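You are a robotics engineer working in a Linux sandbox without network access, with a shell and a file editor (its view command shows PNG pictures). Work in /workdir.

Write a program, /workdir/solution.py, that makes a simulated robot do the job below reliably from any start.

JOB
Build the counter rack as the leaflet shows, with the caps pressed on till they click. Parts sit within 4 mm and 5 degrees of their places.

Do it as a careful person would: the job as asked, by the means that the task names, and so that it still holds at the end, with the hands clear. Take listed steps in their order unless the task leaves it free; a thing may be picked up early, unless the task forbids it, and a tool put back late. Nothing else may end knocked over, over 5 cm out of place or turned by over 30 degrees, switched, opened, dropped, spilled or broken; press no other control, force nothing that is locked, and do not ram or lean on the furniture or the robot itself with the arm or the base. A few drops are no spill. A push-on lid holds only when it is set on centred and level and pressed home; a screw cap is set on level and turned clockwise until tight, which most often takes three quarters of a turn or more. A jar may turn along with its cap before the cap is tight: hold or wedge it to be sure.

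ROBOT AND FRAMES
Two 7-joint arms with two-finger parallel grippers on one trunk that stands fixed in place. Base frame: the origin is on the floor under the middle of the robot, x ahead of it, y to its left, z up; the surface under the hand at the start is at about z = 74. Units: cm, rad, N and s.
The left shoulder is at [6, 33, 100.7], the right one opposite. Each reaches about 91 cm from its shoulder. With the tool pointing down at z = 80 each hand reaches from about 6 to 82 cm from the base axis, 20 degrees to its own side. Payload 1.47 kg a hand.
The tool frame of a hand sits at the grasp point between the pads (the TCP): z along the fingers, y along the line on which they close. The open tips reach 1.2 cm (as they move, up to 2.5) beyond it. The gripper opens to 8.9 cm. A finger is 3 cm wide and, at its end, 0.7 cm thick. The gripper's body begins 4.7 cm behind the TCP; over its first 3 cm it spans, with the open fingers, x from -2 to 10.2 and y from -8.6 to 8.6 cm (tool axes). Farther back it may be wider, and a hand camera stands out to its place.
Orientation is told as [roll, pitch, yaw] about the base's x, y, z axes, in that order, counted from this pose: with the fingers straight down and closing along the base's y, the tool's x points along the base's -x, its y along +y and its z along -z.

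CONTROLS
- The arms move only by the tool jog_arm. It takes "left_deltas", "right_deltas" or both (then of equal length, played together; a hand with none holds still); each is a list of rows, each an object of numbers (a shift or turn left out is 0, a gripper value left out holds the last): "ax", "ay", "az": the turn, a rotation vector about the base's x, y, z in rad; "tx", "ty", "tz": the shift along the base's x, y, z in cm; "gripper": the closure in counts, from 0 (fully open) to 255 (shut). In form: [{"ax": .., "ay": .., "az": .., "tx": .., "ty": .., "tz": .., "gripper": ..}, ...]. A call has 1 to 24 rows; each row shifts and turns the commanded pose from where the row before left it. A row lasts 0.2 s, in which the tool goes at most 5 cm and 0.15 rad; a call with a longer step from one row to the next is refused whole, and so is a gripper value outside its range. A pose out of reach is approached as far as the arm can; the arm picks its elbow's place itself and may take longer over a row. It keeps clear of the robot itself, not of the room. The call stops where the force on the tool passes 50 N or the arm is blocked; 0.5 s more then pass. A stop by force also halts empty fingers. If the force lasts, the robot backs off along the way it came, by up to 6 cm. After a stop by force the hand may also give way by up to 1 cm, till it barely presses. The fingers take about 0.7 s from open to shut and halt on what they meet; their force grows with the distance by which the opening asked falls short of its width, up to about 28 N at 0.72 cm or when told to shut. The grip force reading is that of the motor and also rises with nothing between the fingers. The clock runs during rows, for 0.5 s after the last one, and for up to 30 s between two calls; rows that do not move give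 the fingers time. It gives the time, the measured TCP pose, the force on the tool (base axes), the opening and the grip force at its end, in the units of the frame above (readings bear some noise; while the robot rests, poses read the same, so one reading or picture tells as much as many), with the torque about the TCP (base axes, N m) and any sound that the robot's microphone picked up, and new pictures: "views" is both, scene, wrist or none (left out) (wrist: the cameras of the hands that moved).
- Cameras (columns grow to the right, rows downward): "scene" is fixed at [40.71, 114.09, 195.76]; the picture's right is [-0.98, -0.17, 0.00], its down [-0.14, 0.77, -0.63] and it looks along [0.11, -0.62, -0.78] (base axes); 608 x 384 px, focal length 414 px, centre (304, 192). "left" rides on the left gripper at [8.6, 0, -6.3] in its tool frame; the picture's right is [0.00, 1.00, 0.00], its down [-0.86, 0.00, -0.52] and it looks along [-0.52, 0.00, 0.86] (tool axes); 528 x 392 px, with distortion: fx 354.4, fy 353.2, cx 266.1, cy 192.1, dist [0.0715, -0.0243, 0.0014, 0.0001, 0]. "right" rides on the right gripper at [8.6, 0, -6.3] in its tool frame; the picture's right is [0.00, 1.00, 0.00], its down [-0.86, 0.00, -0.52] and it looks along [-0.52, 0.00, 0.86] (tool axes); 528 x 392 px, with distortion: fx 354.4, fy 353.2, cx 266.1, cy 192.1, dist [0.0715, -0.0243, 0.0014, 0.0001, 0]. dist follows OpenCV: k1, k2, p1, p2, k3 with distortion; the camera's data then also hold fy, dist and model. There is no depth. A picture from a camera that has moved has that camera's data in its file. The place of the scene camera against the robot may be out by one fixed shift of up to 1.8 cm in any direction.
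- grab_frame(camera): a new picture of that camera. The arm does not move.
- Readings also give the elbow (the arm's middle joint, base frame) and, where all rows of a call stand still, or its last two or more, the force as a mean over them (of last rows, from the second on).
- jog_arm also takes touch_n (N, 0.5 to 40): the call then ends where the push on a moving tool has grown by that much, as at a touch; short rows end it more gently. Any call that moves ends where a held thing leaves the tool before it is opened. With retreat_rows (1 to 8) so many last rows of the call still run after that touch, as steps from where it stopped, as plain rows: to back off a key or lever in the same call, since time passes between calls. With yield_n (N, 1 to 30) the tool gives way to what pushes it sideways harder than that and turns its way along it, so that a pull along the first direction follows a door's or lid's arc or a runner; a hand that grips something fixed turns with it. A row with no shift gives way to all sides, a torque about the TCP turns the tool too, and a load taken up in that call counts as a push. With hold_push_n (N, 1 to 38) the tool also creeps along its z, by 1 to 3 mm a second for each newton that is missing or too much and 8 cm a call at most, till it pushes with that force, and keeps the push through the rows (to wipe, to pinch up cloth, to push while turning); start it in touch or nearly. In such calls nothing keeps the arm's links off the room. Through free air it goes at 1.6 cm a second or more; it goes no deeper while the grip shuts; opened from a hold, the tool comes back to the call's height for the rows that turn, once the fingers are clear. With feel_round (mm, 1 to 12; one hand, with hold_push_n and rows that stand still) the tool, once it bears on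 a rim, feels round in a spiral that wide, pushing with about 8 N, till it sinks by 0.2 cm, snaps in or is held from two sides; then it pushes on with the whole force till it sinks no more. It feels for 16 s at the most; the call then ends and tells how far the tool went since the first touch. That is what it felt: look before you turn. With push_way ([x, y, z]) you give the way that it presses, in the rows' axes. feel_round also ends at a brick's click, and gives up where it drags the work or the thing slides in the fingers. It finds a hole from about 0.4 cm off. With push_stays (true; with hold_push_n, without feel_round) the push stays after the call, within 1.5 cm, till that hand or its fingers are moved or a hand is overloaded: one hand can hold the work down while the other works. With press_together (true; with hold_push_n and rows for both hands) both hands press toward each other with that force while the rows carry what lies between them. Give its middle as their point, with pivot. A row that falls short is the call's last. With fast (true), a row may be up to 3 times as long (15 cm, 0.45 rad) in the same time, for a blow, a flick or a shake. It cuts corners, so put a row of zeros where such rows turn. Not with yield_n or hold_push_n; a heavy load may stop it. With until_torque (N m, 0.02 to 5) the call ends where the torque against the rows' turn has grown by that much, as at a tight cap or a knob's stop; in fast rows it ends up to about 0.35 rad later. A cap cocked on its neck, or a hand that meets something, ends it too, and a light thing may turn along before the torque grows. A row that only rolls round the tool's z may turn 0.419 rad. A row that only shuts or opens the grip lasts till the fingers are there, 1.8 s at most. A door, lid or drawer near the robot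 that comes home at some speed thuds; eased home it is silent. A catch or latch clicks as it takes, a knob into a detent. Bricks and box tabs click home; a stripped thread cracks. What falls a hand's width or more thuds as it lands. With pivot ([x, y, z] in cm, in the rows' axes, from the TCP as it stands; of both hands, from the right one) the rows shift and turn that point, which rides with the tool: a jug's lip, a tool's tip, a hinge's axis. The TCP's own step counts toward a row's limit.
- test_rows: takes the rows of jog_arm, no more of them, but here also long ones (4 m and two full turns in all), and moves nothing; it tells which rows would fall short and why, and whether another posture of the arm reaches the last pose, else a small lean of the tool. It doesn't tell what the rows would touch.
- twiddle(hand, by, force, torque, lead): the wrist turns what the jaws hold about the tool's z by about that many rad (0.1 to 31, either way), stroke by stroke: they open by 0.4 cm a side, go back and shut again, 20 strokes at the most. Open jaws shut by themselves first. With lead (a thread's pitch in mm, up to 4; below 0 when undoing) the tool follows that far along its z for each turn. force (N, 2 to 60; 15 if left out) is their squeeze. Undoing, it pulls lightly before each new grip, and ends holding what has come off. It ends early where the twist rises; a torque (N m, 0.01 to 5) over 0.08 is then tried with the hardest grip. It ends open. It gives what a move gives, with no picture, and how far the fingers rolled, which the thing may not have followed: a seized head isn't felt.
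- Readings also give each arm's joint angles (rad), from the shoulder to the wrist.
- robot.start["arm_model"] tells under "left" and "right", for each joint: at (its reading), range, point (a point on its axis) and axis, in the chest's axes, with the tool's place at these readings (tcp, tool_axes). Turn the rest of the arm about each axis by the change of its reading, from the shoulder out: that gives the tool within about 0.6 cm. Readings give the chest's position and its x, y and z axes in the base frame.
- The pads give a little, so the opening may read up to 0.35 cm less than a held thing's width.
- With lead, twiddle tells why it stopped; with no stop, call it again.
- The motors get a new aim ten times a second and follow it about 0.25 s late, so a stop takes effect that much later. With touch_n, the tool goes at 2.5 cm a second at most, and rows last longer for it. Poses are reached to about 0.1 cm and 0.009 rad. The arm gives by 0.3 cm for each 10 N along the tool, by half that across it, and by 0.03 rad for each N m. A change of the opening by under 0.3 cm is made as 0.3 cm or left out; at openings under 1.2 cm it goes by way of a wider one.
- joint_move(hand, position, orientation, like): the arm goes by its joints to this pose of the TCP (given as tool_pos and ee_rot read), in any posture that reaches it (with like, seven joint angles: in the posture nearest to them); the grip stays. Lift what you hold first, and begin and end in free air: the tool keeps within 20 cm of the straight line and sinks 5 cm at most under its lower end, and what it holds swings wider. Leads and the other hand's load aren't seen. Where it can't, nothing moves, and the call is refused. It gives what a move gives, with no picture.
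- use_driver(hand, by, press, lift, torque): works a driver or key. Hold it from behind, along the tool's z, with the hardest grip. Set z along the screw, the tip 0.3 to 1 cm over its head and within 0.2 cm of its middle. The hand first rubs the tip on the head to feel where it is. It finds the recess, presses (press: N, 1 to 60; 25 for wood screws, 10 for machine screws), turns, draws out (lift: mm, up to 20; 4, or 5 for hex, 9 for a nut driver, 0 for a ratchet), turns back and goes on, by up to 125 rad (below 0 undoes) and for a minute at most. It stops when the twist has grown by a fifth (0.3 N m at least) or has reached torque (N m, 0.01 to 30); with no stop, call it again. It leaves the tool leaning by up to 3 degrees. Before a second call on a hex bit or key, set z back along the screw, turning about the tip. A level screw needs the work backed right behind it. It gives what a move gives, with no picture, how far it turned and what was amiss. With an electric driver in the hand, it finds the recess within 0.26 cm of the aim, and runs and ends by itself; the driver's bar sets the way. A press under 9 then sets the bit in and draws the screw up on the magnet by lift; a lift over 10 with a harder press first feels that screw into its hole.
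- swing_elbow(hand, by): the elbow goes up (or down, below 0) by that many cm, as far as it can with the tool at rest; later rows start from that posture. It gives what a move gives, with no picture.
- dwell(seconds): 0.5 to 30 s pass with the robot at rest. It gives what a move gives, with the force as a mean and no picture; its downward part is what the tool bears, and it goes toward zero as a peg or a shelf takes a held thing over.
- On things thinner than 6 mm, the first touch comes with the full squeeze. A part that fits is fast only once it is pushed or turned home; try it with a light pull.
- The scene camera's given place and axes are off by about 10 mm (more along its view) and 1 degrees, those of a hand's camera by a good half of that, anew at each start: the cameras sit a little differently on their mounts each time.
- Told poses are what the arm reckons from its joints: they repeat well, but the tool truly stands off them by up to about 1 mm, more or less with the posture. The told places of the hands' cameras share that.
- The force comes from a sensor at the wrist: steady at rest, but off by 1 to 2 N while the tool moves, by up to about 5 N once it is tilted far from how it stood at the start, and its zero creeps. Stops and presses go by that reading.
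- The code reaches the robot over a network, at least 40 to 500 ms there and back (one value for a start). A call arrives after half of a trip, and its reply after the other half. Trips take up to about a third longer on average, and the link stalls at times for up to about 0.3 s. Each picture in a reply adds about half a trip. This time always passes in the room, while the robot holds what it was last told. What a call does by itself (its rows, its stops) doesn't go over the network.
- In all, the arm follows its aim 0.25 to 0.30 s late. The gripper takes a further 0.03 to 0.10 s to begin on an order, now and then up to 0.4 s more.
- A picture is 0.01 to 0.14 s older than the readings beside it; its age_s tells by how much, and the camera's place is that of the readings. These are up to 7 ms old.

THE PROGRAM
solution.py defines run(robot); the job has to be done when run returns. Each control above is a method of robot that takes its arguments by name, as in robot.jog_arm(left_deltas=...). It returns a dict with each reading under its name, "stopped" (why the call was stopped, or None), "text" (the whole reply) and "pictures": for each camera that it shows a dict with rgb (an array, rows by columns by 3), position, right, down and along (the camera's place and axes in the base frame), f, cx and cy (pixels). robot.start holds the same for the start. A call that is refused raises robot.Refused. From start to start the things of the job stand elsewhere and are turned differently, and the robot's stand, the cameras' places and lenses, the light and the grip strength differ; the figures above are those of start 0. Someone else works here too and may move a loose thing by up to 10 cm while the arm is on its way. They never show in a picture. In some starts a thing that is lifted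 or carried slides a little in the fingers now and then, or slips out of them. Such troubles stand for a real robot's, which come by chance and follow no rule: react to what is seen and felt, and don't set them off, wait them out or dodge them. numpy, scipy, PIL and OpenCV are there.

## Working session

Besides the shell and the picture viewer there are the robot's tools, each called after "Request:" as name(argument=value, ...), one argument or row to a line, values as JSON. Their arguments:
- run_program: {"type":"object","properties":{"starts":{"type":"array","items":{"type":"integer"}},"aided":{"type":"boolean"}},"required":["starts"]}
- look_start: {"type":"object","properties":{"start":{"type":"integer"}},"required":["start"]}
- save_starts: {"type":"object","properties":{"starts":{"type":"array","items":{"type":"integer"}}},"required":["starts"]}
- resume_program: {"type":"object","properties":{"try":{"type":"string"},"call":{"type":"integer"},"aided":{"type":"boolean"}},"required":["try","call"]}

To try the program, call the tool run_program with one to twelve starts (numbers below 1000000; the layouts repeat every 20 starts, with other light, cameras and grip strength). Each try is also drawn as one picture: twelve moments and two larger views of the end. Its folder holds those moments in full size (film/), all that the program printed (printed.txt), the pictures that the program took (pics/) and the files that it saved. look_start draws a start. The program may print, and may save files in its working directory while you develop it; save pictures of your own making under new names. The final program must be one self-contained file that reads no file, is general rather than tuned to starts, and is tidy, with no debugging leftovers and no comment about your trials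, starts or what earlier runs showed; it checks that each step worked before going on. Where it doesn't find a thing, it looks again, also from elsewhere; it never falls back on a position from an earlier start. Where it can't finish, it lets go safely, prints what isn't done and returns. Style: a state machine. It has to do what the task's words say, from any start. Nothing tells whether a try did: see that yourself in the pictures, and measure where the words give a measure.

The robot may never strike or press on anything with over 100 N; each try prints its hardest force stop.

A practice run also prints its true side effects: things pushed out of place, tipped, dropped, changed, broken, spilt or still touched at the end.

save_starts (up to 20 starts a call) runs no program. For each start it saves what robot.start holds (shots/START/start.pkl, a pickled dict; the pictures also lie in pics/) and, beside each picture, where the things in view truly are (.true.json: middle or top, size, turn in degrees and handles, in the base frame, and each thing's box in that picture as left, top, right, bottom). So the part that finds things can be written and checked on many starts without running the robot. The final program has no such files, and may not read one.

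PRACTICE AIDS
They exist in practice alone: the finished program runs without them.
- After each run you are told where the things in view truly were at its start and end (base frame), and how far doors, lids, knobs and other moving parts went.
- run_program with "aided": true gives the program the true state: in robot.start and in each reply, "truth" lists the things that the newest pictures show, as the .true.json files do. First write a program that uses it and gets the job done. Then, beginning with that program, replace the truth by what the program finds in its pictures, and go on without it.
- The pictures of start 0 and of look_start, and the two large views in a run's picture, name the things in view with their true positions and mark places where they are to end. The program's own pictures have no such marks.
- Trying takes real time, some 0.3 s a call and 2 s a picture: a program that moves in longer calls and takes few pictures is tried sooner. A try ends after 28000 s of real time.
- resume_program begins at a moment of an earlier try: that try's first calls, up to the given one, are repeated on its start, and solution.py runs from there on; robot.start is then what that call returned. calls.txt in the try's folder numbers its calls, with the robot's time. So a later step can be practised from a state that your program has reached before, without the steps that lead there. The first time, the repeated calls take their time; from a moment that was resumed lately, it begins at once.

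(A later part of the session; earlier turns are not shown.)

```bash
cd /workdir; cat dev/src/30_parts.py dev/src/35_hand.py dev/src/50_collision.py dev/src/62_grasps.py
```

```text
# --------------------------------------------------------------------------------------
# The parts, as unions of boxes
# --------------------------------------------------------------------------------------

TABLE = 74.0
BLUE, DARK, WOOD, LIGHT, COOL = range(5)
CORNERS = np.array(list(itertools.product((-1.0, 1.0), repeat=3)))


def span(x, y, z):
    """A box from its extent along each axis: a (low, high) pair, or a width about zero."""
    return [(-v / 2, v / 2) if np.isscalar(v) else (min(v), max(v)) for v in (x, y, z)]


def walls(outer, inner, z, centre=(0.0, 0.0)):
    """Four boxes round a rectangular opening."""
    (ox, oy), (ix, iy) = np.broadcast_to(outer, 2) / 2, np.broadcast_to(inner, 2) / 2
    boxes = [span((s * ix, s * ox), 2 * oy, z) for s in (-1, 1)] + [span(2 * ix, (s * iy, s * oy), z) for s in (-1, 1)]
    return list(np.array(boxes) + np.array([*centre, 0.0])[:, None])


def box_corners(boxes):
    return boxes.mean(2)[:, None] + CORNERS * np.diff(boxes)[:, None, :, 0] / 2


def box_edges(box):
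    """Points along each edge, the normals of its two faces and, for points meant for near views alone, their spacing."""
    for axis, sides in itertools.product(range(3), np.ndindex(2, 2)):
        length = box[axis, 1] - box[axis, 0]
        if length > 0.45:
            count = 3 * int(np.clip(round(2.2 * math.sqrt(length) + 0.3 * length), 2, 18))
            line, faces = np.empty((count, 3)), np.zeros((2, 3))
            line[:, axis] = box[axis, 0] + length * (np.arange(count) + 0.5) / count
            for k, side in enumerate(sides):
                other = (axis + 1 + k) % 3
                line[:, other], faces[k, other] = box[other, side], 2 * side - 1
            yield line, faces, np.where(np.arange(count) % 3 == 1, np.inf, length / count)


def quarter_turns(*axes_and_counts):
    """Rotations by so many quarter turns about each axis."""
    return [turn(axis * count * math.pi / 2) for axis, counts in axes_and_counts for count in counts]


class Shape:
    """Boxes to look at, coarser boxes to keep clear of, and sample points on the edges.

    Turns in symmetry leave the shape as it is; turns in alike leave it much the same to look at.
    """

    def __init__(self, name, colour, boxes, hull=None, bevel=0.0, slots=(), hollow=None, symmetry=(), alike=()):
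        self.name, self.colour, self.bevel = name, colour, bevel
        self.boxes = np.array(boxes, float)
        self.hull = self.boxes if hull is None else np.array(hull, float)
        self.bounds = np.stack([self.boxes[:, :, 0].min(0), self.boxes[:, :, 1].max(0)], -1)
        self.middle = Z * self.bounds[2].mean()
        self.corners = box_corners(self.hull).reshape(-1, 3)
        self.symmetry, self.alike = ([pose(self.middle - rotation @ self.middle, rotation) for rotation in (np.eye(3), *turns)]
                                     for turns in (symmetry, alike))
        samples = [*self.edge_samples(), *self.crease_samples(hollow), *self.slot_samples(slots)]
        self.points, self.normals, self.owner, self.spacing = (np.array(column) for column in zip(*samples))
        self.printed = self.owner < 0
        self.tangents = cross(self.normals[:, 0], self.normals[:, 1])

    def contains(self, points):
        inside = (points[:, None] > self.boxes[..., 0]) & (points[:, None] < self.boxes[..., 1])
        return inside.all(2).any(1)

    def edge_samples(self):
        """Points on the outward edges of the union, with the normals of the two faces there."""
        for number, box in enumerate(self.boxes):
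            for line, faces, spacings in box_edges(box):
                probes = [faces[0] + faces[1], faces[0] - faces[1], faces[1] - faces[0]]
                for k in np.nonzero(~np.any([self.contains(line + 0.02 * probe) for probe in probes], 0))[0]:
                    yield line[k], faces, number, spacings[k]

    @staticmethod
    def crease_samples(hollow):
        """Points on the inward edges of a hollow that is open at the top."""
        for line, faces, spacings in box_edges(np.array(hollow)) if hollow else ():
            if faces[:, 2].max() < 1:
                yield from ((point, -faces, 0, spacing) for point, spacing in zip(line, spacings))

    def resting(self, frame, height):
        """The frame, raised or lowered until the shape's lowest corner is at the height."""
        return shifted(frame, Z * (height - apply(frame, self.corners)[:, 2].min()))

    @staticmethod
    def slot_samples(slots):
        """Points round the dark slots, with the face's normal and the way out of the slot."""
        for centre, way in itertools.product(slots, (X, -X, Z, -Z)):
            yield centre + way * (0.2, 0, 0.5), np.array([Y * np.sign(centre[1]), way]), -1, np.inf


HALF_TURNS = quarter_turns((Z, [2]))

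PLATE, SOCKET_TOP = 1.2, 3.8
SOCKETS = [(x, y) for x in (-13.5, 13.5) for y in (-6.5, 6.5)]
PLINTH = Shape(
    "plinth", DARK,
    [span(32, 18, (0, PLATE))]
    + [b for s in SOCKETS for b in walls(2.9, 2.1, (PLATE, 3.55), s) + walls(2.9, 2.5, (3.55, SOCKET_TOP), s)],
    hull=[span(32, 18, (0, PLATE))] + [span((x - 1.45, x + 1.45), (y - 1.45, y + 1.45), (PLATE, SOCKET_TOP))
                                       for x, y in SOCKETS],
    bevel=0.04, symmetry=HALF_TURNS)

POST, POST_HEIGHT = 2.0, 21.5
POCKET_FLOORS, POCKET_DEPTH = (5.1, 15.6), 2.8
UPRIGHT = Shape(
    "upright", LIGHT,
    [span(POST, POST, (0, POST_HEIGHT - 0.15)), span(1.7, 1.7, (POST_HEIGHT - 0.15, POST_HEIGHT))]
    + [span((1, 2.4), 0.86, (z - 0.5, z)) for z in POCKET_FLOORS]
    + [span((1, 2.4), (s * 0.43, s * 0.84), (z - 0.5, z + 2.55)) for z in POCKET_FLOORS for s in (-1, 1)]
    + [span((1, 2.2), (s * 0.68, s * 0.84), (z + 2.55, z + POCKET_DEPTH)) for z in POCKET_FLOORS for s in (-1, 1)],
    hull=[span(POST, POST, (0, POST_HEIGHT))] + [span((1, 2.4), 1.7, (z - 0.5, z + POCKET_DEPTH)) for z in POCKET_FLOORS],
    slots=[np.array([x, y, 4.6 + 2.7 * k]) for x in (-0.37, 0.37) for y in (-1, 1) for k in range(6)],
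    alike=quarter_turns((Z, [1, 2, 3]), (X, [2]), (Y, [2]), (unit(X + Y), [2]), (unit(X - Y), [2])))

TONGUE_DROP, BEAM_TOP = 0.9, 1.1
BEAM = Shape(
    "beam", BLUE,
    [span(21.95, 1.4, 2 * BEAM_TOP)] + [span((s * 10.975, s * 12.4), 0.8, (-TONGUE_DROP, BEAM_TOP)) for s in (-1, 1)],
    bevel=0.04, symmetry=HALF_TURNS, alike=quarter_turns((X, [1, 2, 3])))

RIB, DECK_TOP = 0.7, 2.8
DECK_TRAY = [span(21.6, 14.4, (RIB, RIB + 0.3))] + walls((21.6, 14.4), (21.0, 13.8), (RIB + 0.3, DECK_TOP))
DECK = Shape(
    "deck", COOL, DECK_TRAY + [span(20, (s * 5.25, s * 5.65), (0, RIB)) for s in (-1, 1)],
    hull=DECK_TRAY + [span(20, 11.3, (0, RIB))], hollow=span(21.0, 13.8, (RIB + 0.3, DECK_TOP)), bevel=0.12,
    symmetry=HALF_TURNS)

CAP_WIDTH, CAP_HEIGHT, CAP_DEPTH = 2.7, 1.8, 1.3
CAP = Shape(
    "cap", DARK,
    [span(CAP_WIDTH, CAP_WIDTH, (CAP_DEPTH, CAP_HEIGHT))] + walls(CAP_WIDTH, 2.1, (0, CAP_DEPTH)),
    hull=[span(CAP_WIDTH, CAP_WIDTH, (0, CAP_HEIGHT))], bevel=0.08,
    symmetry=quarter_turns((Z, [1, 2, 3])), alike=quarter_turns((X, [1, 2, 3]), (Y, [1, 3])))
CAP_FLIP = pose(CAP_HEIGHT * Z, turn(math.pi * X))

HOLDER_CUPS = (-9.6, -3.2, 3.2, 9.6)
HOLDER = Shape(
    "holder", WOOD,
    [span(25, 7, (0, 0.7))] + [b for x in HOLDER_CUPS for b in walls(3.8, 2.3, (0.7, 3), (x, 0))],
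    hull=[span(25, 7, (0, 0.7))] + [span((x - 1.9, x + 1.9), 3.8, (0.7, 3)) for x in HOLDER_CUPS], symmetry=HALF_TURNS)

LEAFLET_LEAN = turn(-54 * DEG * Y)
LEAFLET = Shape(
    "leaflet", LIGHT, [span(12, 42, 0.3)],
    hull=[span((-6, 27), 42.4, 0.3), span((1, 9), 42.4, (-8, 0)), span((9, 27), 42.4, (-12, 0))])

BAR = Shape("bar", LIGHT, [span(POST, POST, (0, POST_HEIGHT))])


class Part:
    """A thing in the room, where it is believed to be."""

    def __init__(self, shape, frame, done=False):
        self.shape, self.frame, self.done = shape, frame, done

    @property
    def level(self):
        """Whether it rests squarely on the table."""
        return np.abs(self.frame[2, :3]).max() > 0.99999 and abs(apply(self.frame, self.shape.corners)[:, 2].min() - TABLE) < 0.01

    @property
    def centre(self):
        return apply(self.frame, self.shape.middle)

    @property
    def blocker(self):
        return self.frame, self.shape.hull
# --------------------------------------------------------------------------------------
# The hand, as boxes in the tool frame
# --------------------------------------------------------------------------------------

FULL_OPENING = 8.89
CAMERA = pose((8.6, 0, -6.3), np.stack([Y, cross(unit((-0.5175, 0, 0.8557)), Y), unit((-0.5175, 0, 0.8557))], 1))
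PALM = np.array([span((-2.4, 2.8), 10.5, (-8.0, -4.6)), span((-3.8, 3.8), 10.5, (-18.0, -8.0)),
                 span((-5.9, -3.3), 3.6, (-13.2, -8.3)), span((7.3, 11.2), 2.8, (-10.9, -6.2)),
                 span((3.6, 7.6), 1.2, (-13.5, -9.3))])


def tip_reach(opening):
    """How far the finger tips stand beyond the grasp point."""
    return math.sqrt(5.5 ** 2 - (opening / 2 - 0.9) ** 2) - 3.0


def finger_boxes(opening, widest=None):
    """Tips, fingers and knuckles, over the whole travel between two openings."""
    widest = opening if widest is None else widest
    inner, outer = opening / 2, widest / 2
    far, near = tip_reach(opening), tip_reach(widest)
    elbow = 0.65 * widest / FULL_OPENING
    pieces = [(2.0, 0.72, (near - 0.8, far)), (2.9, 1.05, (near - 1.5, far - 0.5)),
              (3.2, 1.45, (near - 4.2, far - 1.3)), (2.9, 2.7, (near - 5.6, far - 3.9)),
              (2.0, 5.2 - 1.3 * elbow, (near - 7.6 - 4.6 * elbow, far - 5.3))]
    return np.array([span(width, (s * inner, s * (outer + thick)), z) for width, thick, z in pieces for s in (-1, 1)])
# --------------------------------------------------------------------------------------
# Distances between the robot and the things round it
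# --------------------------------------------------------------------------------------

FAR = 4.0
Solid = namedtuple("Solid", "centres axes halves")


def solid(frame, boxes):
    """Boxes given in a frame, as centres, axes and half sizes in the parent frame."""
    return Solid(apply(frame, boxes.mean(2)), np.broadcast_to(frame[:3, :3], (len(boxes), 3, 3)),
                 np.diff(boxes)[..., 0] / 2)


def merged(solids):
    return Solid(*(np.concatenate(column) for column in zip(solid(pose(), np.zeros((0, 3, 2))), *solids)))


def grown(boxes, margin):
    return boxes + (-margin, margin)


def point_gaps(points, things):
    """Distance from each point to each box."""
    local = points @ things.axes.transpose(1, 0, 2).reshape(3, -1) - np.einsum("mi,mij->mj", things.centres, things.axes).ravel()
    return norm(np.maximum(np.abs(local) - things.halves.ravel(), 0).reshape(len(points), len(things.halves), 3))


def near(things, points, reach):
    """The boxes that may come within reach of the points."""
    extent = np.einsum("mij,mj->mi", np.abs(things.axes), things.halves) + reach
    keep = ((things.centres + extent > points.min(0)) & (things.centres - extent < points.max(0))).all(1)
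    return Solid(*(column[keep] for column in things))


def box_gaps(a, b):
    """Separation of boxes, pair by pair, along the best of their fifteen axes."""
    relative = a.axes.transpose(0, 2, 1) @ b.axes
    size = np.abs(relative)
    offset = np.einsum("nij,ni->nj", a.axes, b.centres - a.centres)
    gap = np.maximum((np.abs(offset) - a.halves - np.einsum("nij,nj->ni", size, b.halves)).max(1),
                     (np.abs(np.einsum("nij,ni->nj", relative, offset)) - b.halves
                      - np.einsum("nij,ni->nj", size, a.halves)).max(1))
    one, two = [1, 2, 0], [2, 0, 1]
    apart = (np.abs(offset[:, two, None] * relative[:, one] - offset[:, one, None] * relative[:, two])
             - a.halves[:, one, None] * size[:, two] - a.halves[:, two, None] * size[:, one]
             - b.halves[:, None, one] * size[:, :, two] - b.halves[:, None, two] * size[:, :, one])
    length = np.sqrt(np.maximum(1 - size ** 2, 1e-9))
    return np.maximum(gap, np.where(length > 0.02, apart / length, -FAR).max((1, 2)))


def table_gaps(frames, body):
    """For each frame, how high over the table it carries the body's lowest corner."""
    depth = dot(np.abs(np.einsum("nj,bjk->nbk", frames[:, 2, :3], body.axes)), body.halves)
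    return (frames[:, 2, :3] @ body.centres.T - depth).min(1) + frames[:, 2, 3] - TABLE


def body_gaps(frames, body, things):
    """For each frame, the least distance from the body's boxes, carried by it, to the things."""
    if len(frames) > 200 or not len(frames):
        return np.concatenate([np.zeros(0), *(body_gaps(frames[k:k + 200], body, things) for k in range(0, len(frames), 200))])
    centres = np.einsum("nij,bj->nbi", frames[:, :3, :3], body.centres) + frames[:, None, :3, 3]
    gaps, radii = np.full(len(frames), FAR), norm(body.halves)
    things = near(things, centres.reshape(-1, 3), radii.max() + FAR)
    if len(things.centres):
        rough = point_gaps(centres.reshape(-1, 3), things).reshape(len(frames), len(radii), -1)
        limit = np.minimum(gaps, (rough - body.halves.min(1)[:, None]).min((1, 2)))
        n, b, m = np.nonzero(rough - radii[:, None] < np.maximum(limit, 0)[:, None, None])
        own = Solid(centres[n, b], frames[n, :3, :3] @ body.axes[b], body.halves[b])
        np.minimum.at(gaps, n, box_gaps(own, Solid(*(column[m] for column in things))))
    return gaps


def hand_boxes(opening, widest=None):
    return np.vstack([grown(PALM, 0.25), finger_boxes(opening, widest)])


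def hand_solid(opening, widest=None):
    return solid(pose(), hand_boxes(opening, widest))


LINK_RADII = np.array([10.0, 7.5, 7.0, 7.0, 7.0, 7.0, 7.0, 6.3, 5.5, 5.0, 4.6, 4.8, 5.0, 5.2, 4.4, 4.4, 4.6, 5.2])
MOVING_BALLS, FORE_BALLS, BODY_BALLS = slice(2, None), slice(9, None), slice(0, 12)


def link_balls(points, axes, tools):
    """Centres of balls that enclose the arm from the shoulder to the gripper's flange."""
    shoulder, elbow, wrist, hinge = points[:, 0], points[:, 3], points[:, 4], axes[:, 5]
    upper = axes[:, 2] * dot(axes[:, 2], elbow - shoulder)[:, None]
    fore = axes[:, 4] * dot(axes[:, 4], wrist - elbow)[:, None]
    tcp, approach = tools[:, :3, 3], tools[:, :3, 2]
    return np.stack([shoulder, shoulder + 0.3 * upper, shoulder + 0.55 * upper, shoulder + 0.8 * upper,
                     elbow + 4 * axes[:, 3], elbow - 4 * axes[:, 3], (elbow + wrist) / 2 - 0.41 * fore,
                     wrist - 0.72 * fore, wrist - 0.56 * fore, wrist - 0.41 * fore - 2 * hinge,
                     wrist - 0.28 * fore - 5 * hinge, wrist - 0.14 * fore - 7 * hinge, wrist - 7 * hinge, wrist,
                     tcp - 18 * approach, tcp - 22 * approach, tcp - 26.5 * approach,
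                     (wrist + tcp - 23.5 * approach) / 2], 1)


def link_cubes(balls, scale):
    return balls[:, :, None] + scale * LINK_RADII[:, None, None] * (-1, 1)


class Space:
    """The room as one arm meets it: the table, the things, the trunk and the other arm."""

    ARM_MARGIN = 0.7

    def __init__(self, kinematics, things, balls, radii):
        self.kinematics, self.things, self.balls, self.radii = kinematics, things, balls, radii

    def hand_gaps(self, tools, body):
        return np.minimum(body_gaps(tools, body, self.things), table_gaps(tools, body))

    def arm_gaps(self, joints, body):
        """Least distance of the arm from everything, and of the hand and its load from the robot."""
        gaps = [self.batch_gaps(joints[k:k + 200], body) for k in range(0, len(joints), 200)]
        return np.concatenate([np.zeros(0), *gaps])

    def batch_gaps(self, joints, body):
        points, axes, tools = self.kinematics.frames(joints)
        centres = link_balls(points, axes, tools)
        moving, radii = centres[:, MOVING_BALLS], LINK_RADII[MOVING_BALLS] + self.ARM_MARGIN
        gaps = np.minimum(FAR, (moving[..., 2] - radii).min(1) - TABLE)
        things = near(self.things, moving.reshape(-1, 3), radii.max() + FAR)
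        if len(things.centres):
            apart = point_gaps(moving.reshape(-1, 3), things).min(1).reshape(len(tools), -1)
            gaps = np.minimum(gaps, (apart - radii).min(1))
        apart = cdist(moving.reshape(-1, 3), self.balls) - self.radii
        gaps = np.minimum(gaps, (apart.min(1).reshape(len(tools), -1) - radii).min(1))
        folded = norm(centres[:, FORE_BALLS, None] - centres[:, None, :2]) - LINK_RADII[:2]
        gaps = np.minimum(gaps, (folded.min(2) - LINK_RADII[FORE_BALLS]).min(1))
        others = np.concatenate([np.broadcast_to(self.balls, (len(tools),) + self.balls.shape), centres[:, BODY_BALLS]], 1)
        local = (others - tools[:, None, :3, 3]) @ tools[:, :3, :3]
        reach = np.r_[self.radii, LINK_RADII[BODY_BALLS]]
        posture, ball = np.nonzero(norm(local) - reach < (norm(body.centres) + norm(body.halves)).max() + FAR)
        np.minimum.at(gaps, posture, point_gaps(local[posture, ball], body).min(1) - reach[ball])
        return gaps

    def gaps(self, joints, body):
        return np.minimum(self.arm_gaps(joints, body), self.hand_gaps(self.kinematics.frames(joints)[2], body))
# --------------------------------------------------------------------------------------
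# Grasps, as tool poses in the part's frame
# --------------------------------------------------------------------------------------

Grasps = namedtuple("Grasps", "tools widths costs askew")
FINGER_ROOM = 1.1
HAND_BALLS = np.array([(0, 0, 0.5, 3.0), (0, 3.5, -4.5, 3.4), (0, -3.5, -4.5, 3.4), (0, 0, -10.5, 5.8),
                       (0, 0, -17, 5.8), (9.2, 0, -8.5, 3.6), (0, 0, -26, 8.5)])


def backed(tools, distance):
    """The tool poses, drawn back along their fingers."""
    return shifted(tools, -distance * tools[..., :3, 2])


def pinches(shape, centres, closing, width, depths, cost=0.0, askew=False, angles=range(0, 360, 15)):
    """Grasps that close along one line round the centres, with the tips so deep beyond them."""
    first = -Z if abs(closing[2]) < 0.5 else Y
    tools, costs = [], []
    for centre, depth, angle, sign in itertools.product(np.array(centres, float), depths, angles, (1, -1)):
        approach = math.cos(angle * DEG) * first + math.sin(angle * DEG) * cross(closing, first)
        tools.append(pose(centre + approach * (depth - tip_reach(width)), axes_from(approach, sign * closing)))
        costs.append(cost + 0.1 * norm(centre - shape.middle) + 0.8 * (max(depths) - depth))
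    tools, hand, part = np.array(tools), hand_solid(width + 0.4, width + FINGER_ROOM), solid(pose(), shape.hull)
    free = np.min([body_gaps(backed(tools, distance), hand, part) for distance in (0, 2, 4)], 0) > 0.15
    return Grasps(tools[free], np.full(free.sum(), width), np.array(costs)[free], np.full(free.sum(), askew))


def corner_pinches(shape, centres, width, depths):
    """Grasps on a square part that are turned against its faces, for where the arm can do no better."""
    return [pinches(shape, centres, heading((quarter + angle) * DEG),
                    round(width * math.sqrt(2) * math.cos((45 - abs(angle)) * DEG), 2), depths,
                    cost=1.0 + abs(angle) / 15, askew=True, angles=range(-90, 91, 15))
            for quarter in (0, 90) for angle in (-30, -15, 15, 30, 45)]


@cache
def grasps_of(shape):
    if shape is UPRIGHT:
        along = [(0, 0, z) for z in (2.5, 6.3, 9.8, 11.5, 13.2, 16.5, 20.2)]
        groups = [pinches(shape, along, closing, POST, (0.55, 1.5)) for closing in (X, Y)]
        groups += corner_pinches(shape, [(0, 0, 11.5), (0, 0, 20.2)], POST, (1.8,))
    elif shape is BEAM:
        along = [(x, 0, 0) for x in range(-8, 9, 2)]
        angles = [side + tilt for side in (0, 180) for tilt in range(-60, 61, 15)]
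        groups = [pinches(shape, along, Y, 1.4, (0.0, 0.75), angles=angles),
                  pinches(shape, along, Y, 1.4, (-0.35,), cost=3.0, angles=range(-30, 31, 15)),
                  pinches(shape, along, Z, 2.2, (0.35, 0.9), cost=0.8, angles=angles)]
    elif shape is DECK:
        angles, depths = range(-60, 61, 10), (0.3, 0.65, 0.95)
        groups = [pinches(shape, [(x, y, 2.2) for x in (-4, -2, 0, 2, 4) for y in (-7.05, 7.05)], Y, 0.3, depths, angles=angles),
                  pinches(shape, [(x, y, 2.2) for x in (-10.65, 10.65) for y in (-2, 0, 2)], X, 0.3, depths, 3.0, angles=angles)]
        groups = [group._replace(costs=group.costs + 0.3 * np.abs(dot(group.tools[:, :2, 3], cross(group.tools[:, :3, 1], Z)[:, :2])))
                  for group in groups]
    else:
        centre = [(0, 0, 1.0)]
        groups = [pinches(shape, centre, closing, CAP_WIDTH, (-0.1, 0.3, 0.7)) for closing in (X, Y)]
        groups += corner_pinches(shape, centre, CAP_WIDTH, (0.3, 0.7))
    return Grasps(*(np.concatenate(column) for column in zip(*groups)))


@cache
def twins_of(shape):
    """For each turn that leaves the shape as it is, which grasp each grasp turns into."""
    tools = grasps_of(shape).tools
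    return np.array([cdist((symmetry @ tools).reshape(-1, 16), tools.reshape(-1, 16)).argmin(1) for symmetry in shape.symmetry])


def crowding(first, second, least_gap=0.2):
    """Cost of having one hand at each of the first tool poses and the other at each of the second."""
    one, two = (HAND_BALLS[:, :3] @ np.swapaxes(tools[:, :3, :3], 1, 2) + tools[:, None, :3, 3] for tools in (first, second))
    gaps = np.full((len(first), len(second)), FAR)
    for a, b in np.ndindex(len(HAND_BALLS), len(HAND_BALLS)):
        np.minimum(gaps, cdist(one[:, a], two[:, b]) - HAND_BALLS[a, 3] - HAND_BALLS[b, 3], out=gaps)
    spread = ramp(cdist(one[:, -1], two[:, -1]), 20.0, 42.0)
    return np.where(gaps > least_gap, 0.25 * (FAR - gaps) + 2.0 * (1 - spread), np.inf).astype(np.float32)


@cache
def crowding_of(shape):
    """Crowding for all pairs of grasps, with room to spare for a part that will not sit just as planned."""
    return crowding(grasps_of(shape).tools, grasps_of(shape).tools, 0.7)
```

```bash
cd /workdir; cat dev/src/64_places.py dev/src/66_routes.py
```

```text
# --------------------------------------------------------------------------------------
# The places of the parts in the rack, and the way into each
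# --------------------------------------------------------------------------------------

RACK_TOP = TABLE + PLATE + POST_HEIGHT
Step = namedtuple("Step", "frame look", defaults=(False,))


def level_frame(position, along):
    return pose(position, turn(yaw_of(along) * Z))


def raised(frame, height):
    return shifted(frame, height * Z)


class Place:
    """Where a part belongs. Its goal follows from where the things that bear it really are.

    The way in is a list of the part's frames that ends right over the goal. The hand leaves by
    drawing back along its fingers and then, where it would stand among the uprights, by rising.
    """

    shape, drops, draw_back, rise_to = None, (0.0,), 8.0, 0.0

    def __init__(self, name, bearers):
        self.name, self.bearers, self.part = name, bearers, None

    @property
    def frame(self):
        return self.part.frame if self.part else self.goal()

    def fill(self, part):
        self.part, part.done, part.frame = part, True, self.goal()

    def vacate(self):
        self.part.done, self.part = False, None

    def goal(self):
        raise NotImplementedError

    def way_in(self, goal):
        raise NotImplementedError

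    def key_points(self):
        """Points of the part at which it has to fit, in its own frame."""
        return self.shape.corners

    def confined(self, frame):
        """The part's frame as it is seen, held to what the place allows."""
        return frame

    def misfit(self, frame, aim):
        return norm(apply(frame, self.key_points()) - apply(aim, self.key_points())).max()


class Base(Place):
    shape = PLINTH


class Socket(Place):
    shape = UPRIGHT

    def __init__(self, name, base, x, y):
        super().__init__(name, [base])
        self.seat = level_frame((x, y, PLATE), -x * X)

    def goal(self):
        return self.bearers[0].frame @ self.seat

    def way_in(self, goal):
        return [Step(raised(goal, 9.5)), Step(raised(goal, 6.0), look=True)]

    def key_points(self):
        return np.array([(0, 0, 0.0), (0, 0, 8.0), (2.0, 0, 4.0)])


class Pockets(Place):
    """A beam has only 2 mm of play between its uprights, so it is swung in between them end by end."""

    shape, drops, draw_back, rise_to = BEAM, (0.0, 0.4, 0.8, 1.2), 4.0, RACK_TOP + 5.0

    def __init__(self, name, sockets, floor):
        super().__init__(name, sockets)
        self.floor = floor

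    def goal(self):
        a, b = (apply(socket.frame, (POST / 2, 0, self.floor + TONGUE_DROP)) for socket in self.bearers)
        return level_frame((a + b) / 2, b - a)

    def way_in(self, goal):
        along, over = goal[:3, 0], raised(goal, POCKET_DEPTH + 0.8)
        side = -np.sign(goal[0, 1])
        aside = side * goal[:3, 1]
        swung = turned(over, -side * 6.5 * DEG * Z, apply(over, 12.4 * X))
        beside = shifted(swung, 2.6 * aside - 0.6 * along)
        return [Step(raised(beside, RACK_TOP + 4.0 - beside[2, 3])), Step(beside, look=True),
                Step(shifted(swung, -0.6 * along)), Step(shifted(swung, 0.22 * along)),
                Step(shifted(over, 0.22 * along)), Step(over)]

    def key_points(self):
        return np.array([(-12.0, 0, 0), (12.0, 0, 0)])

    def confined(self, frame):
        """Between its uprights, the beam's ends are hard to see, but it cannot be off along its length."""
        goal = self.goal()
        along, aside, over = apply(inverse(goal), frame[:3, 3])
        return shifted(frame, (np.clip(along, -0.15, 0.15) - along) * goal[:3, 0]) if abs(aside) < 1.0 and over < 5.0 else frame


class Shelf(Place):
    shape, draw_back, rise_to = DECK, 4.0, RACK_TOP + 5.0

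    def __init__(self, name, beams, sockets):
        super().__init__(name, [*beams, *sockets])

    def goal(self):
        beams, posts = (np.array([place.frame for place in group]) for group in (self.bearers[:2], self.bearers[2:]))
        along = unit(beams[0, :3, 0] + np.sign(beams[0, :3, 0] @ beams[1, :3, 0]) * beams[1, :3, 0])
        centre = beams[:, :3, 3].mean(0) + (BEAM_TOP - RIB) * Z
        between_posts = (posts[:, :3, 3] + posts[:, :3, 2] * (centre[2] - posts[:, 2:3, 3])).mean(0)
        return level_frame(centre + along * ((between_posts - centre) @ along), along)

    def way_in(self, goal):
        over_pockets = TABLE + PLATE + POCKET_FLOORS[1] + POCKET_DEPTH + 0.2 - goal[2, 3]
        last = [Step(raised(goal, 1.6), look=True)] if over_pockets > 3 else []
        return [Step(raised(goal, RACK_TOP + 4.5 - goal[2, 3]), look=True), Step(raised(goal, over_pockets), look=True), *last]

    def key_points(self):
        return np.array([(x, y, RIB) for x in (-10.5, 10.5) for y in (-6.0, 6.0)])


class PostTop(Place):
    shape, draw_back, clicked, presses = CAP, 7.0, False, 0

    def vacate(self):
        super().vacate()
        self.clicked, self.presses = False, 0

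    def goal(self):
        return self.bearers[0].frame @ pose((POST_HEIGHT - CAP_DEPTH) * Z)

    def way_in(self, goal):
        return [Step(raised(goal, 6.0)), Step(raised(goal, CAP_DEPTH + 0.8), look=True)]


class Spot(Place):
    """A free spot on the table."""

    drops = (0.0, 0.3, 0.6, 1.0)

    def __init__(self, shape, frame):
        super().__init__("table", [])
        self.shape, self.rest = shape, frame

    def fill(self, part):
        part.frame = self.rest

    def goal(self):
        return self.rest

    def way_in(self, goal):
        return [Step(raised(goal, 6.0), look=True), Step(raised(goal, 1.5))]


def rack_places(plinth):
    """The places in the order of the leaflet's steps. Within a step the far side comes first."""
    base = Base("plinth", [])
    base.part = plinth
    far, left = np.sign(plinth.frame[0, 1]), np.sign(plinth.frame[1, 0])
    rows = {name: [Socket(f"{name} {end} upright", base, 13.5 * left * x, 6.5 * far * y) for end, x in (("left", 1), ("right", -1))]
            for name, y in (("far", 1), ("near", -1))}
    sockets = [*rows["far"], *rows["near"]]
    places = list(sockets)
    for level, floor in zip(("lower", "upper"), POCKET_FLOORS):
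        beams = [Pockets(f"{level} {name} beam", row, floor) for name, row in rows.items()]
        places += [*beams, Shelf(f"{level} deck", beams, sockets)]
    return places + [PostTop(f"cap of the {socket.name}", [socket]) for socket in sockets]
# --------------------------------------------------------------------------------------
# Choosing arms and grasps
# --------------------------------------------------------------------------------------

LEAST_GAP, HOVER, LIFT = 0.22, 8.0, 4.5
HANDOVER_COST, SET_DOWN_COST = 4.0, 25.0


def sweep(paths, anchor):
    """The poses along the paths, at most 3 cm apart, beginning with the anchor."""
    yield paths[:, anchor]
    for a, b in itertools.pairwise(paths.swapaxes(0, 1)):
        shift = b[:, :3, 3] - a[:, :3, 3]
        count = math.ceil(norm(shift).max() / 3.0)
        for k in range(count):
            yield shifted(a, shift * k / count)
    yield paths[:, -1]


def judge(arm, space, paths, widths, anchor, daring=0.0):
    """Cost and first posture for each path of the hand, with fingers set for things of these widths.

    At a high cost, the hand may come closer to things than it should by as much as daring.
    """
    kinematics = arm.kinematics
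    wrists = backed(paths[:, anchor], -kinematics.wrist_in_tool[2])[:, :3, 3]
    reach = kinematics.upper + kinematics.fore + norm(kinematics.wrist_in_tool[:2])
    gaps = np.where(norm(wrists - kinematics.shoulder) < reach, FAR, -FAR)
    for width in np.unique(widths[gaps > 0]):
        hand, group = hand_solid(width, width + FINGER_ROOM), np.nonzero((widths == width) & (gaps > 0))[0]
        for tools in sweep(paths[group], anchor):
            alive = gaps[group] > LEAST_GAP - daring
            apart = np.where(table_gaps(tools[alive], hand) > LEAST_GAP, FAR, -FAR)
            apart[apart > 0] = body_gaps(tools[alive][apart > 0], hand, space.things)
            gaps[group[alive]] = np.minimum(gaps[group[alive]], apart)
    costs, joints = reach_along(space, paths, hand_solid(4.0), arm.joints, gaps > LEAST_GAP - daring, anchor)
    return Reach(costs + 1.5 * (1 - ramp(gaps, LEAST_GAP, 1.5)) + 60 * np.maximum(LEAST_GAP - gaps, 0), joints)


def picking(arm, space, part, tools, widths, daring):
    """Cost and first posture for taking the part with each grasp; space does not hold the part."""
    at = part.frame @ tools
    lifted = body_gaps(np.array([raised(part.frame, h) for h in (0.0, 1.5, 3.0, LIFT)]), solid(pose(), part.shape.hull), space.things)
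    blocked = np.inf if lifted.min() < min(0.0, lifted[0]) - 0.3 else 0.0
    costs, joints = judge(arm, space, np.stack([backed(at, HOVER), at, raised(at, LIFT)], 1), widths, 1, daring)
    return Reach(costs + blocked, joints)


def least_drops(space, place, goals, tools, widths):
    """How far over its seat the part has to be let go, for the fingers to keep off what is below."""
    gaps, seated = np.zeros((len(place.drops), len(tools))), goals @ tools
    for (k, drop), width in itertools.product(enumerate(place.drops if len(place.drops) > 1 else ()), np.unique(widths)):
        gaps[k, widths == width] = space.hand_gaps(raised(seated[widths == width], drop), hand_solid(width, width + FINGER_ROOM))
    return np.array(place.drops)[np.argmax(gaps >= np.minimum(LEAST_GAP + 0.1, gaps[-1] - 0.02), 0)]


def way_out(place, seated):
    """The hand's poses after it has let go."""
    back = backed(seated, place.draw_back)
    return [back, shifted(back, np.maximum(place.rise_to - back[..., 2:3, 3], 0.0) * Z)]


def placing(arm, space, place, goals, tools, widths):
    """Cost and first posture for bringing the part to each goal with the grasp that goes with it."""
    ways = np.array([[step.frame for step in place.way_in(goal)] for goal in goals.reshape(-1, 4, 4)]) @ tools[:, None]
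    drops = least_drops(space, place, goals, tools, widths)
    seated = shifted(goals @ tools, drops[:, None] * Z)
    paths = np.concatenate([ways, np.stack([seated, *way_out(place, seated)], 1)], 1)
    costs, joints = judge(arm, space, paths, widths, ways.shape[1])
    return Reach(costs + 1.5 * drops, joints)


def passed_on(crowded, costs):
    """For each giver's grasp, the cost of going on by way of each taker's grasp."""
    return HANDOVER_COST + crowded + costs.astype(np.float32)


def onward_costs(cell, place):
    """For each arm and grasp, the cost of getting from there into the place, by up to two handovers."""
    shape, grasps, loads = place.shape, grasps_of(place.shape), [arm.load for arm in cell.arms]
    direct = {}
    for arm in cell.arms:
        square, costs = ~grasps.askew, np.full(len(grasps.tools), np.inf)
        costs[square] = placing(arm, cell.space(arm, loads, postures=()), place, place.goal(),
                                grasps.tools[square], grasps.widths[square]).costs
        direct[arm] = costs[twins_of(shape)].min(0)
    onward = direct
    for _ in range(2 if shape in (UPRIGHT, BEAM) else 0):
        onward = {arm: np.minimum(direct[arm], passed_on(crowding_of(shape), taking_costs(shape, onward[arm.other])).min(1))
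                  for arm in cell.arms}
    return onward


def taking_costs(shape, onward):
    grasps = grasps_of(shape)
    return np.where(grasps.askew, np.inf, grasps.costs + onward)


def set_down_costs(shape):
    """Cost of going on by way of the table; it is least for grasps from the part's upper side."""
    return SET_DOWN_COST + 2.0 * (1 + grasps_of(shape).tools[:, 2, 2]) * (shape is not UPRIGHT)


Pick = namedtuple("Pick", "cost arm part tool width joints")


def best_pick(cell, part, onward=None, without=(), extra=(), unrest=0.0):
    """The cheapest way to take up a part, counting what has to follow. Unrest makes the choice freer and bolder."""
    grasps, picks, daring = grasps_of(part.shape), [], min(0.15 * unrest, 0.6)
    usable = ~grasps.askew | (part.frame[2, 2] > 0.99)
    for arm in cell.arms:
        costs, joints = np.full(len(usable), np.inf), np.zeros((len(usable), 7))
        space = cell.space(arm, [part, *without], extra, postures=())
        costs[usable], joints[usable] = picking(arm, space, part, grasps.tools[usable], grasps.widths[usable], daring)
        costs += grasps.costs + np.minimum(set_down_costs(part.shape), onward[arm] if onward else np.inf)
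        best = np.argmin(costs + unrest * cell.random.random(len(costs)))
        picks.append(Pick(costs[best], arm, part, grasps.tools[best], grasps.widths[best], joints[best]))
    return min(picks, key=lambda pick: pick.cost)


def obstructions(cell, part, others):
    """Those of the other parts that have to go before this one can be taken up, and the room that this will need."""
    pick = best_pick(cell, part, None, others)
    if not np.isfinite(pick.cost):
        return [], []
    for other in sorted(others, key=lambda other: -norm(other.centre - part.centre)):
        fewer = [each for each in others if each is not other]
        if np.isfinite((without_it := best_pick(cell, part, None, fewer)).cost):
            others, pick = fewer, without_it
    frames = pick.arm.kinematics.frames(np.array(postures_along(pick.arm, pick.joints, [part.frame @ pick.tool])))
    return others, [solid(tool, hand_boxes(FULL_OPENING)) for tool in frames[2]] + [
        solid(pose(), link_cubes(balls, 1.1)) for balls in link_balls(*frames)]


def plan_meeting(giver, tool, width):
    """Postures in which the giver shows its load and the other hand hovers before this grasp on it."""
    cell, taker, part = giver.cell, giver.other, giver.load
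    own = inverse(giver.grip)
    rotations = Rotation.random(2500, cell.random).as_matrix()
    across = unit(rotations @ (backed(own, 24.0) - backed(tool, 24.0))[:3, 3]) * giver.side
    forward = rotations @ (own[:3, 2] + tool[:3, 2])
    rotations = rotations[(across[:, 1] > 0.6) & (forward[:, 0] > -0.3) & (forward[:, 2] < 0.5)]
    centres = cell.random.uniform((42, -14, 88), (58, 14, 114), (len(rotations), 3))
    frames = pose(centres - rotations @ part.shape.middle, rotations)
    spaces = [cell.space(arm, [part], postures=()) for arm in (giver, taker)]
    frames = frames[spaces[0].hand_gaps(frames, solid(pose(), part.shape.hull)) > 3.0]
    if not len(frames):
        return None
    paths = (np.stack([frames @ own, backed(frames @ own, HOVER)], 1), np.stack([backed(frames @ tool, HOVER), frames @ tool], 1))
    giving = judge(giver, spaces[0], paths[0], np.full(len(frames), giver.opening + 2.0), 0)
    taking = judge(taker, spaces[1], paths[1], np.full(len(frames), width + 2.0), 1)
    costs = giving.costs + taking.costs + 0.04 * (frames[:, :3, :3] @ part.shape.middle + frames[:, :3, 3])[:, 2]
    for k in np.argsort(costs)[:min(20, np.isfinite(costs).sum())]:
        giver_ends, taker_ends = (np.vstack([reach.joints[k], arm.kinematics.follow(reach.joints[k], path[k, 1:], 4)[0]])
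                                  for arm, reach, path in zip((giver, taker), (giving, taking), paths))
        if cell.space(taker, [part], postures=giver_ends).gaps(taker_ends, hand_solid(width + 2.0)).min() > 0.8:
            return giving.joints[k], taking.joints[k]
    return None


Plan = namedtuple("Plan", "cost joints symmetry drop")


def plan_placing(arm, places):
    """For each of these places of one kind, the best way to put the load there with the grip as it is."""
    place, symmetry = places[0], np.array(arm.load.shape.symmetry)
    space = arm.cell.space(arm, postures=())
    goals = np.repeat([place.goal() for place in places], len(symmetry), 0)
    tools = np.tile(symmetry @ inverse(arm.grip), (len(places), 1, 1))
    widths = np.full(len(tools), arm.opening)
    reach, drops = placing(arm, space, place, goals, tools, widths), least_drops(space, place, goals, tools, widths)
    best = reach.costs.reshape(len(places), -1).argmin(1)
    return [Plan(reach.costs[k], reach.joints[k], symmetry[choice], drops[k])
            for choice, k in zip(best, best + len(symmetry) * np.arange(len(places)))]


Handover = namedtuple("Handover", "cost tool width postures")


def plan_handover(giver, onward, limit, unrest):
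    """The best handover that costs less than the limit, or None."""
    shape, grasps = giver.load.shape, grasps_of(giver.load.shape)
    costs = passed_on(crowding(inverse(giver.grip)[None], grasps.tools)[0], taking_costs(shape, onward[giver.other]))
    costs = costs + unrest * giver.cell.random.random(len(costs))
    for k in np.argsort(costs)[:12]:
        postures = costs[k] < limit and plan_meeting(giver, grasps.tools[k], grasps.widths[k])
        if postures:
            return Handover(costs[k], grasps.tools[k], grasps.widths[k], postures)
    return None


TIP_CORNER, TIP_RADIUS = np.array([0.9, 0.0, 1.82]), 0.6
Press = namedtuple("Press", "cost arm offset joints")


def plan_press(cell, cap, unrest):
    """The best way to bear on the middle of a cap with shut finger tips: flat, or leaning, on one corner."""
    leans, yaws = np.array(list(itertools.product((0, -25, 25, -45, 45, -65, 65), range(0, 360, 15)))).T
    rotations = turn(np.outer(yaws * DEG, Z)) @ turn(np.outer(leans * DEG, Y)) @ TOOL_DOWN
    corners = TIP_CORNER * np.stack([-np.sign(leans), *np.ones((2, len(leans)))], 1)
    offsets = pose((CAP_HEIGHT + TIP_RADIUS) * Z - np.einsum("nij,nj->ni", rotations, corners), rotations)
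    over, presses = raised(shifted(offsets, cap.frame[:3, 3]), 1.2), []
    for arm in cell.arms:
        costs, joints = judge(arm, cell.space(arm, [cap], postures=()), np.stack([backed(over, 5.0), over], 1), np.zeros(len(over)), 1)
        costs = costs + 0.12 * np.abs(leans) + 2 * unrest * cell.random.random(len(costs))
        best = np.argmin(costs)
        presses.append(Press(costs[best], arm, offsets[best], joints[best]))
    return min(presses, key=lambda press: press.cost)


RESTS = {UPRIGHT: [np.eye(3), *quarter_turns((X, [1, 3]), (Y, [3]))], BEAM: [np.eye(3), *quarter_turns((X, [1, 3, 2]))],
         DECK: [np.eye(3)], CAP: [np.eye(3), *quarter_turns((X, [1, 2]))]}


def plan_set_down(arm, rack=(), onward=None, reserved=()):
    """A free spot for the load, outside the reserved room, from which it is easily taken up again once the rack stands."""
    cell, shape, options = arm.cell, arm.load.shape, []
    things = merged([cell.space(arm, extra=rack, postures=()).things, *reserved])
    for number, rest in enumerate(RESTS[shape]):
        places = cell.random.uniform((36, -54, 0, -math.pi), (62, 54, 0, math.pi), (1500, 4))
        frames = pose(places[:, :3], turn(np.outer(places[:, 3], Z))) @ shape.resting(pose(-rest @ shape.middle, rest), TABLE)
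        gaps = body_gaps(frames, solid(pose(), grown(shape.hull, 1.5)), things)
        inland = (frames[:, 0, :3] @ shape.corners.T).min(1) + frames[:, 0, 3] > 34
        chosen = np.argsort(-gaps - cell.random.random(len(gaps)))
        chosen = chosen[inland[chosen] & (gaps[chosen] > 0)][:80]
        if not len(chosen):
            continue
        spots = [Spot(shape, frame) for frame in frames[chosen]]
        plans = plan_placing(arm, spots)
        costs = np.array([plan.cost for plan in plans]) + 0.5 * (FAR - gaps[chosen])
        for k in np.argsort(costs)[:min(3, np.isfinite(costs).sum())]:
            again = best_pick(cell, Part(shape, spots[k].rest), onward, [arm.load], rack).cost
            options.append((costs[k] + again + (3.0 if number and not onward else 0.0), spots[k], plans[k]))
    cost, spot, plan = min(options, key=lambda option: option[0], default=(np.inf, None, None))
    if not np.isfinite(cost):
        raise Setback(f"there is no spot to set the {shape.name} down")
    return spot, plan
```

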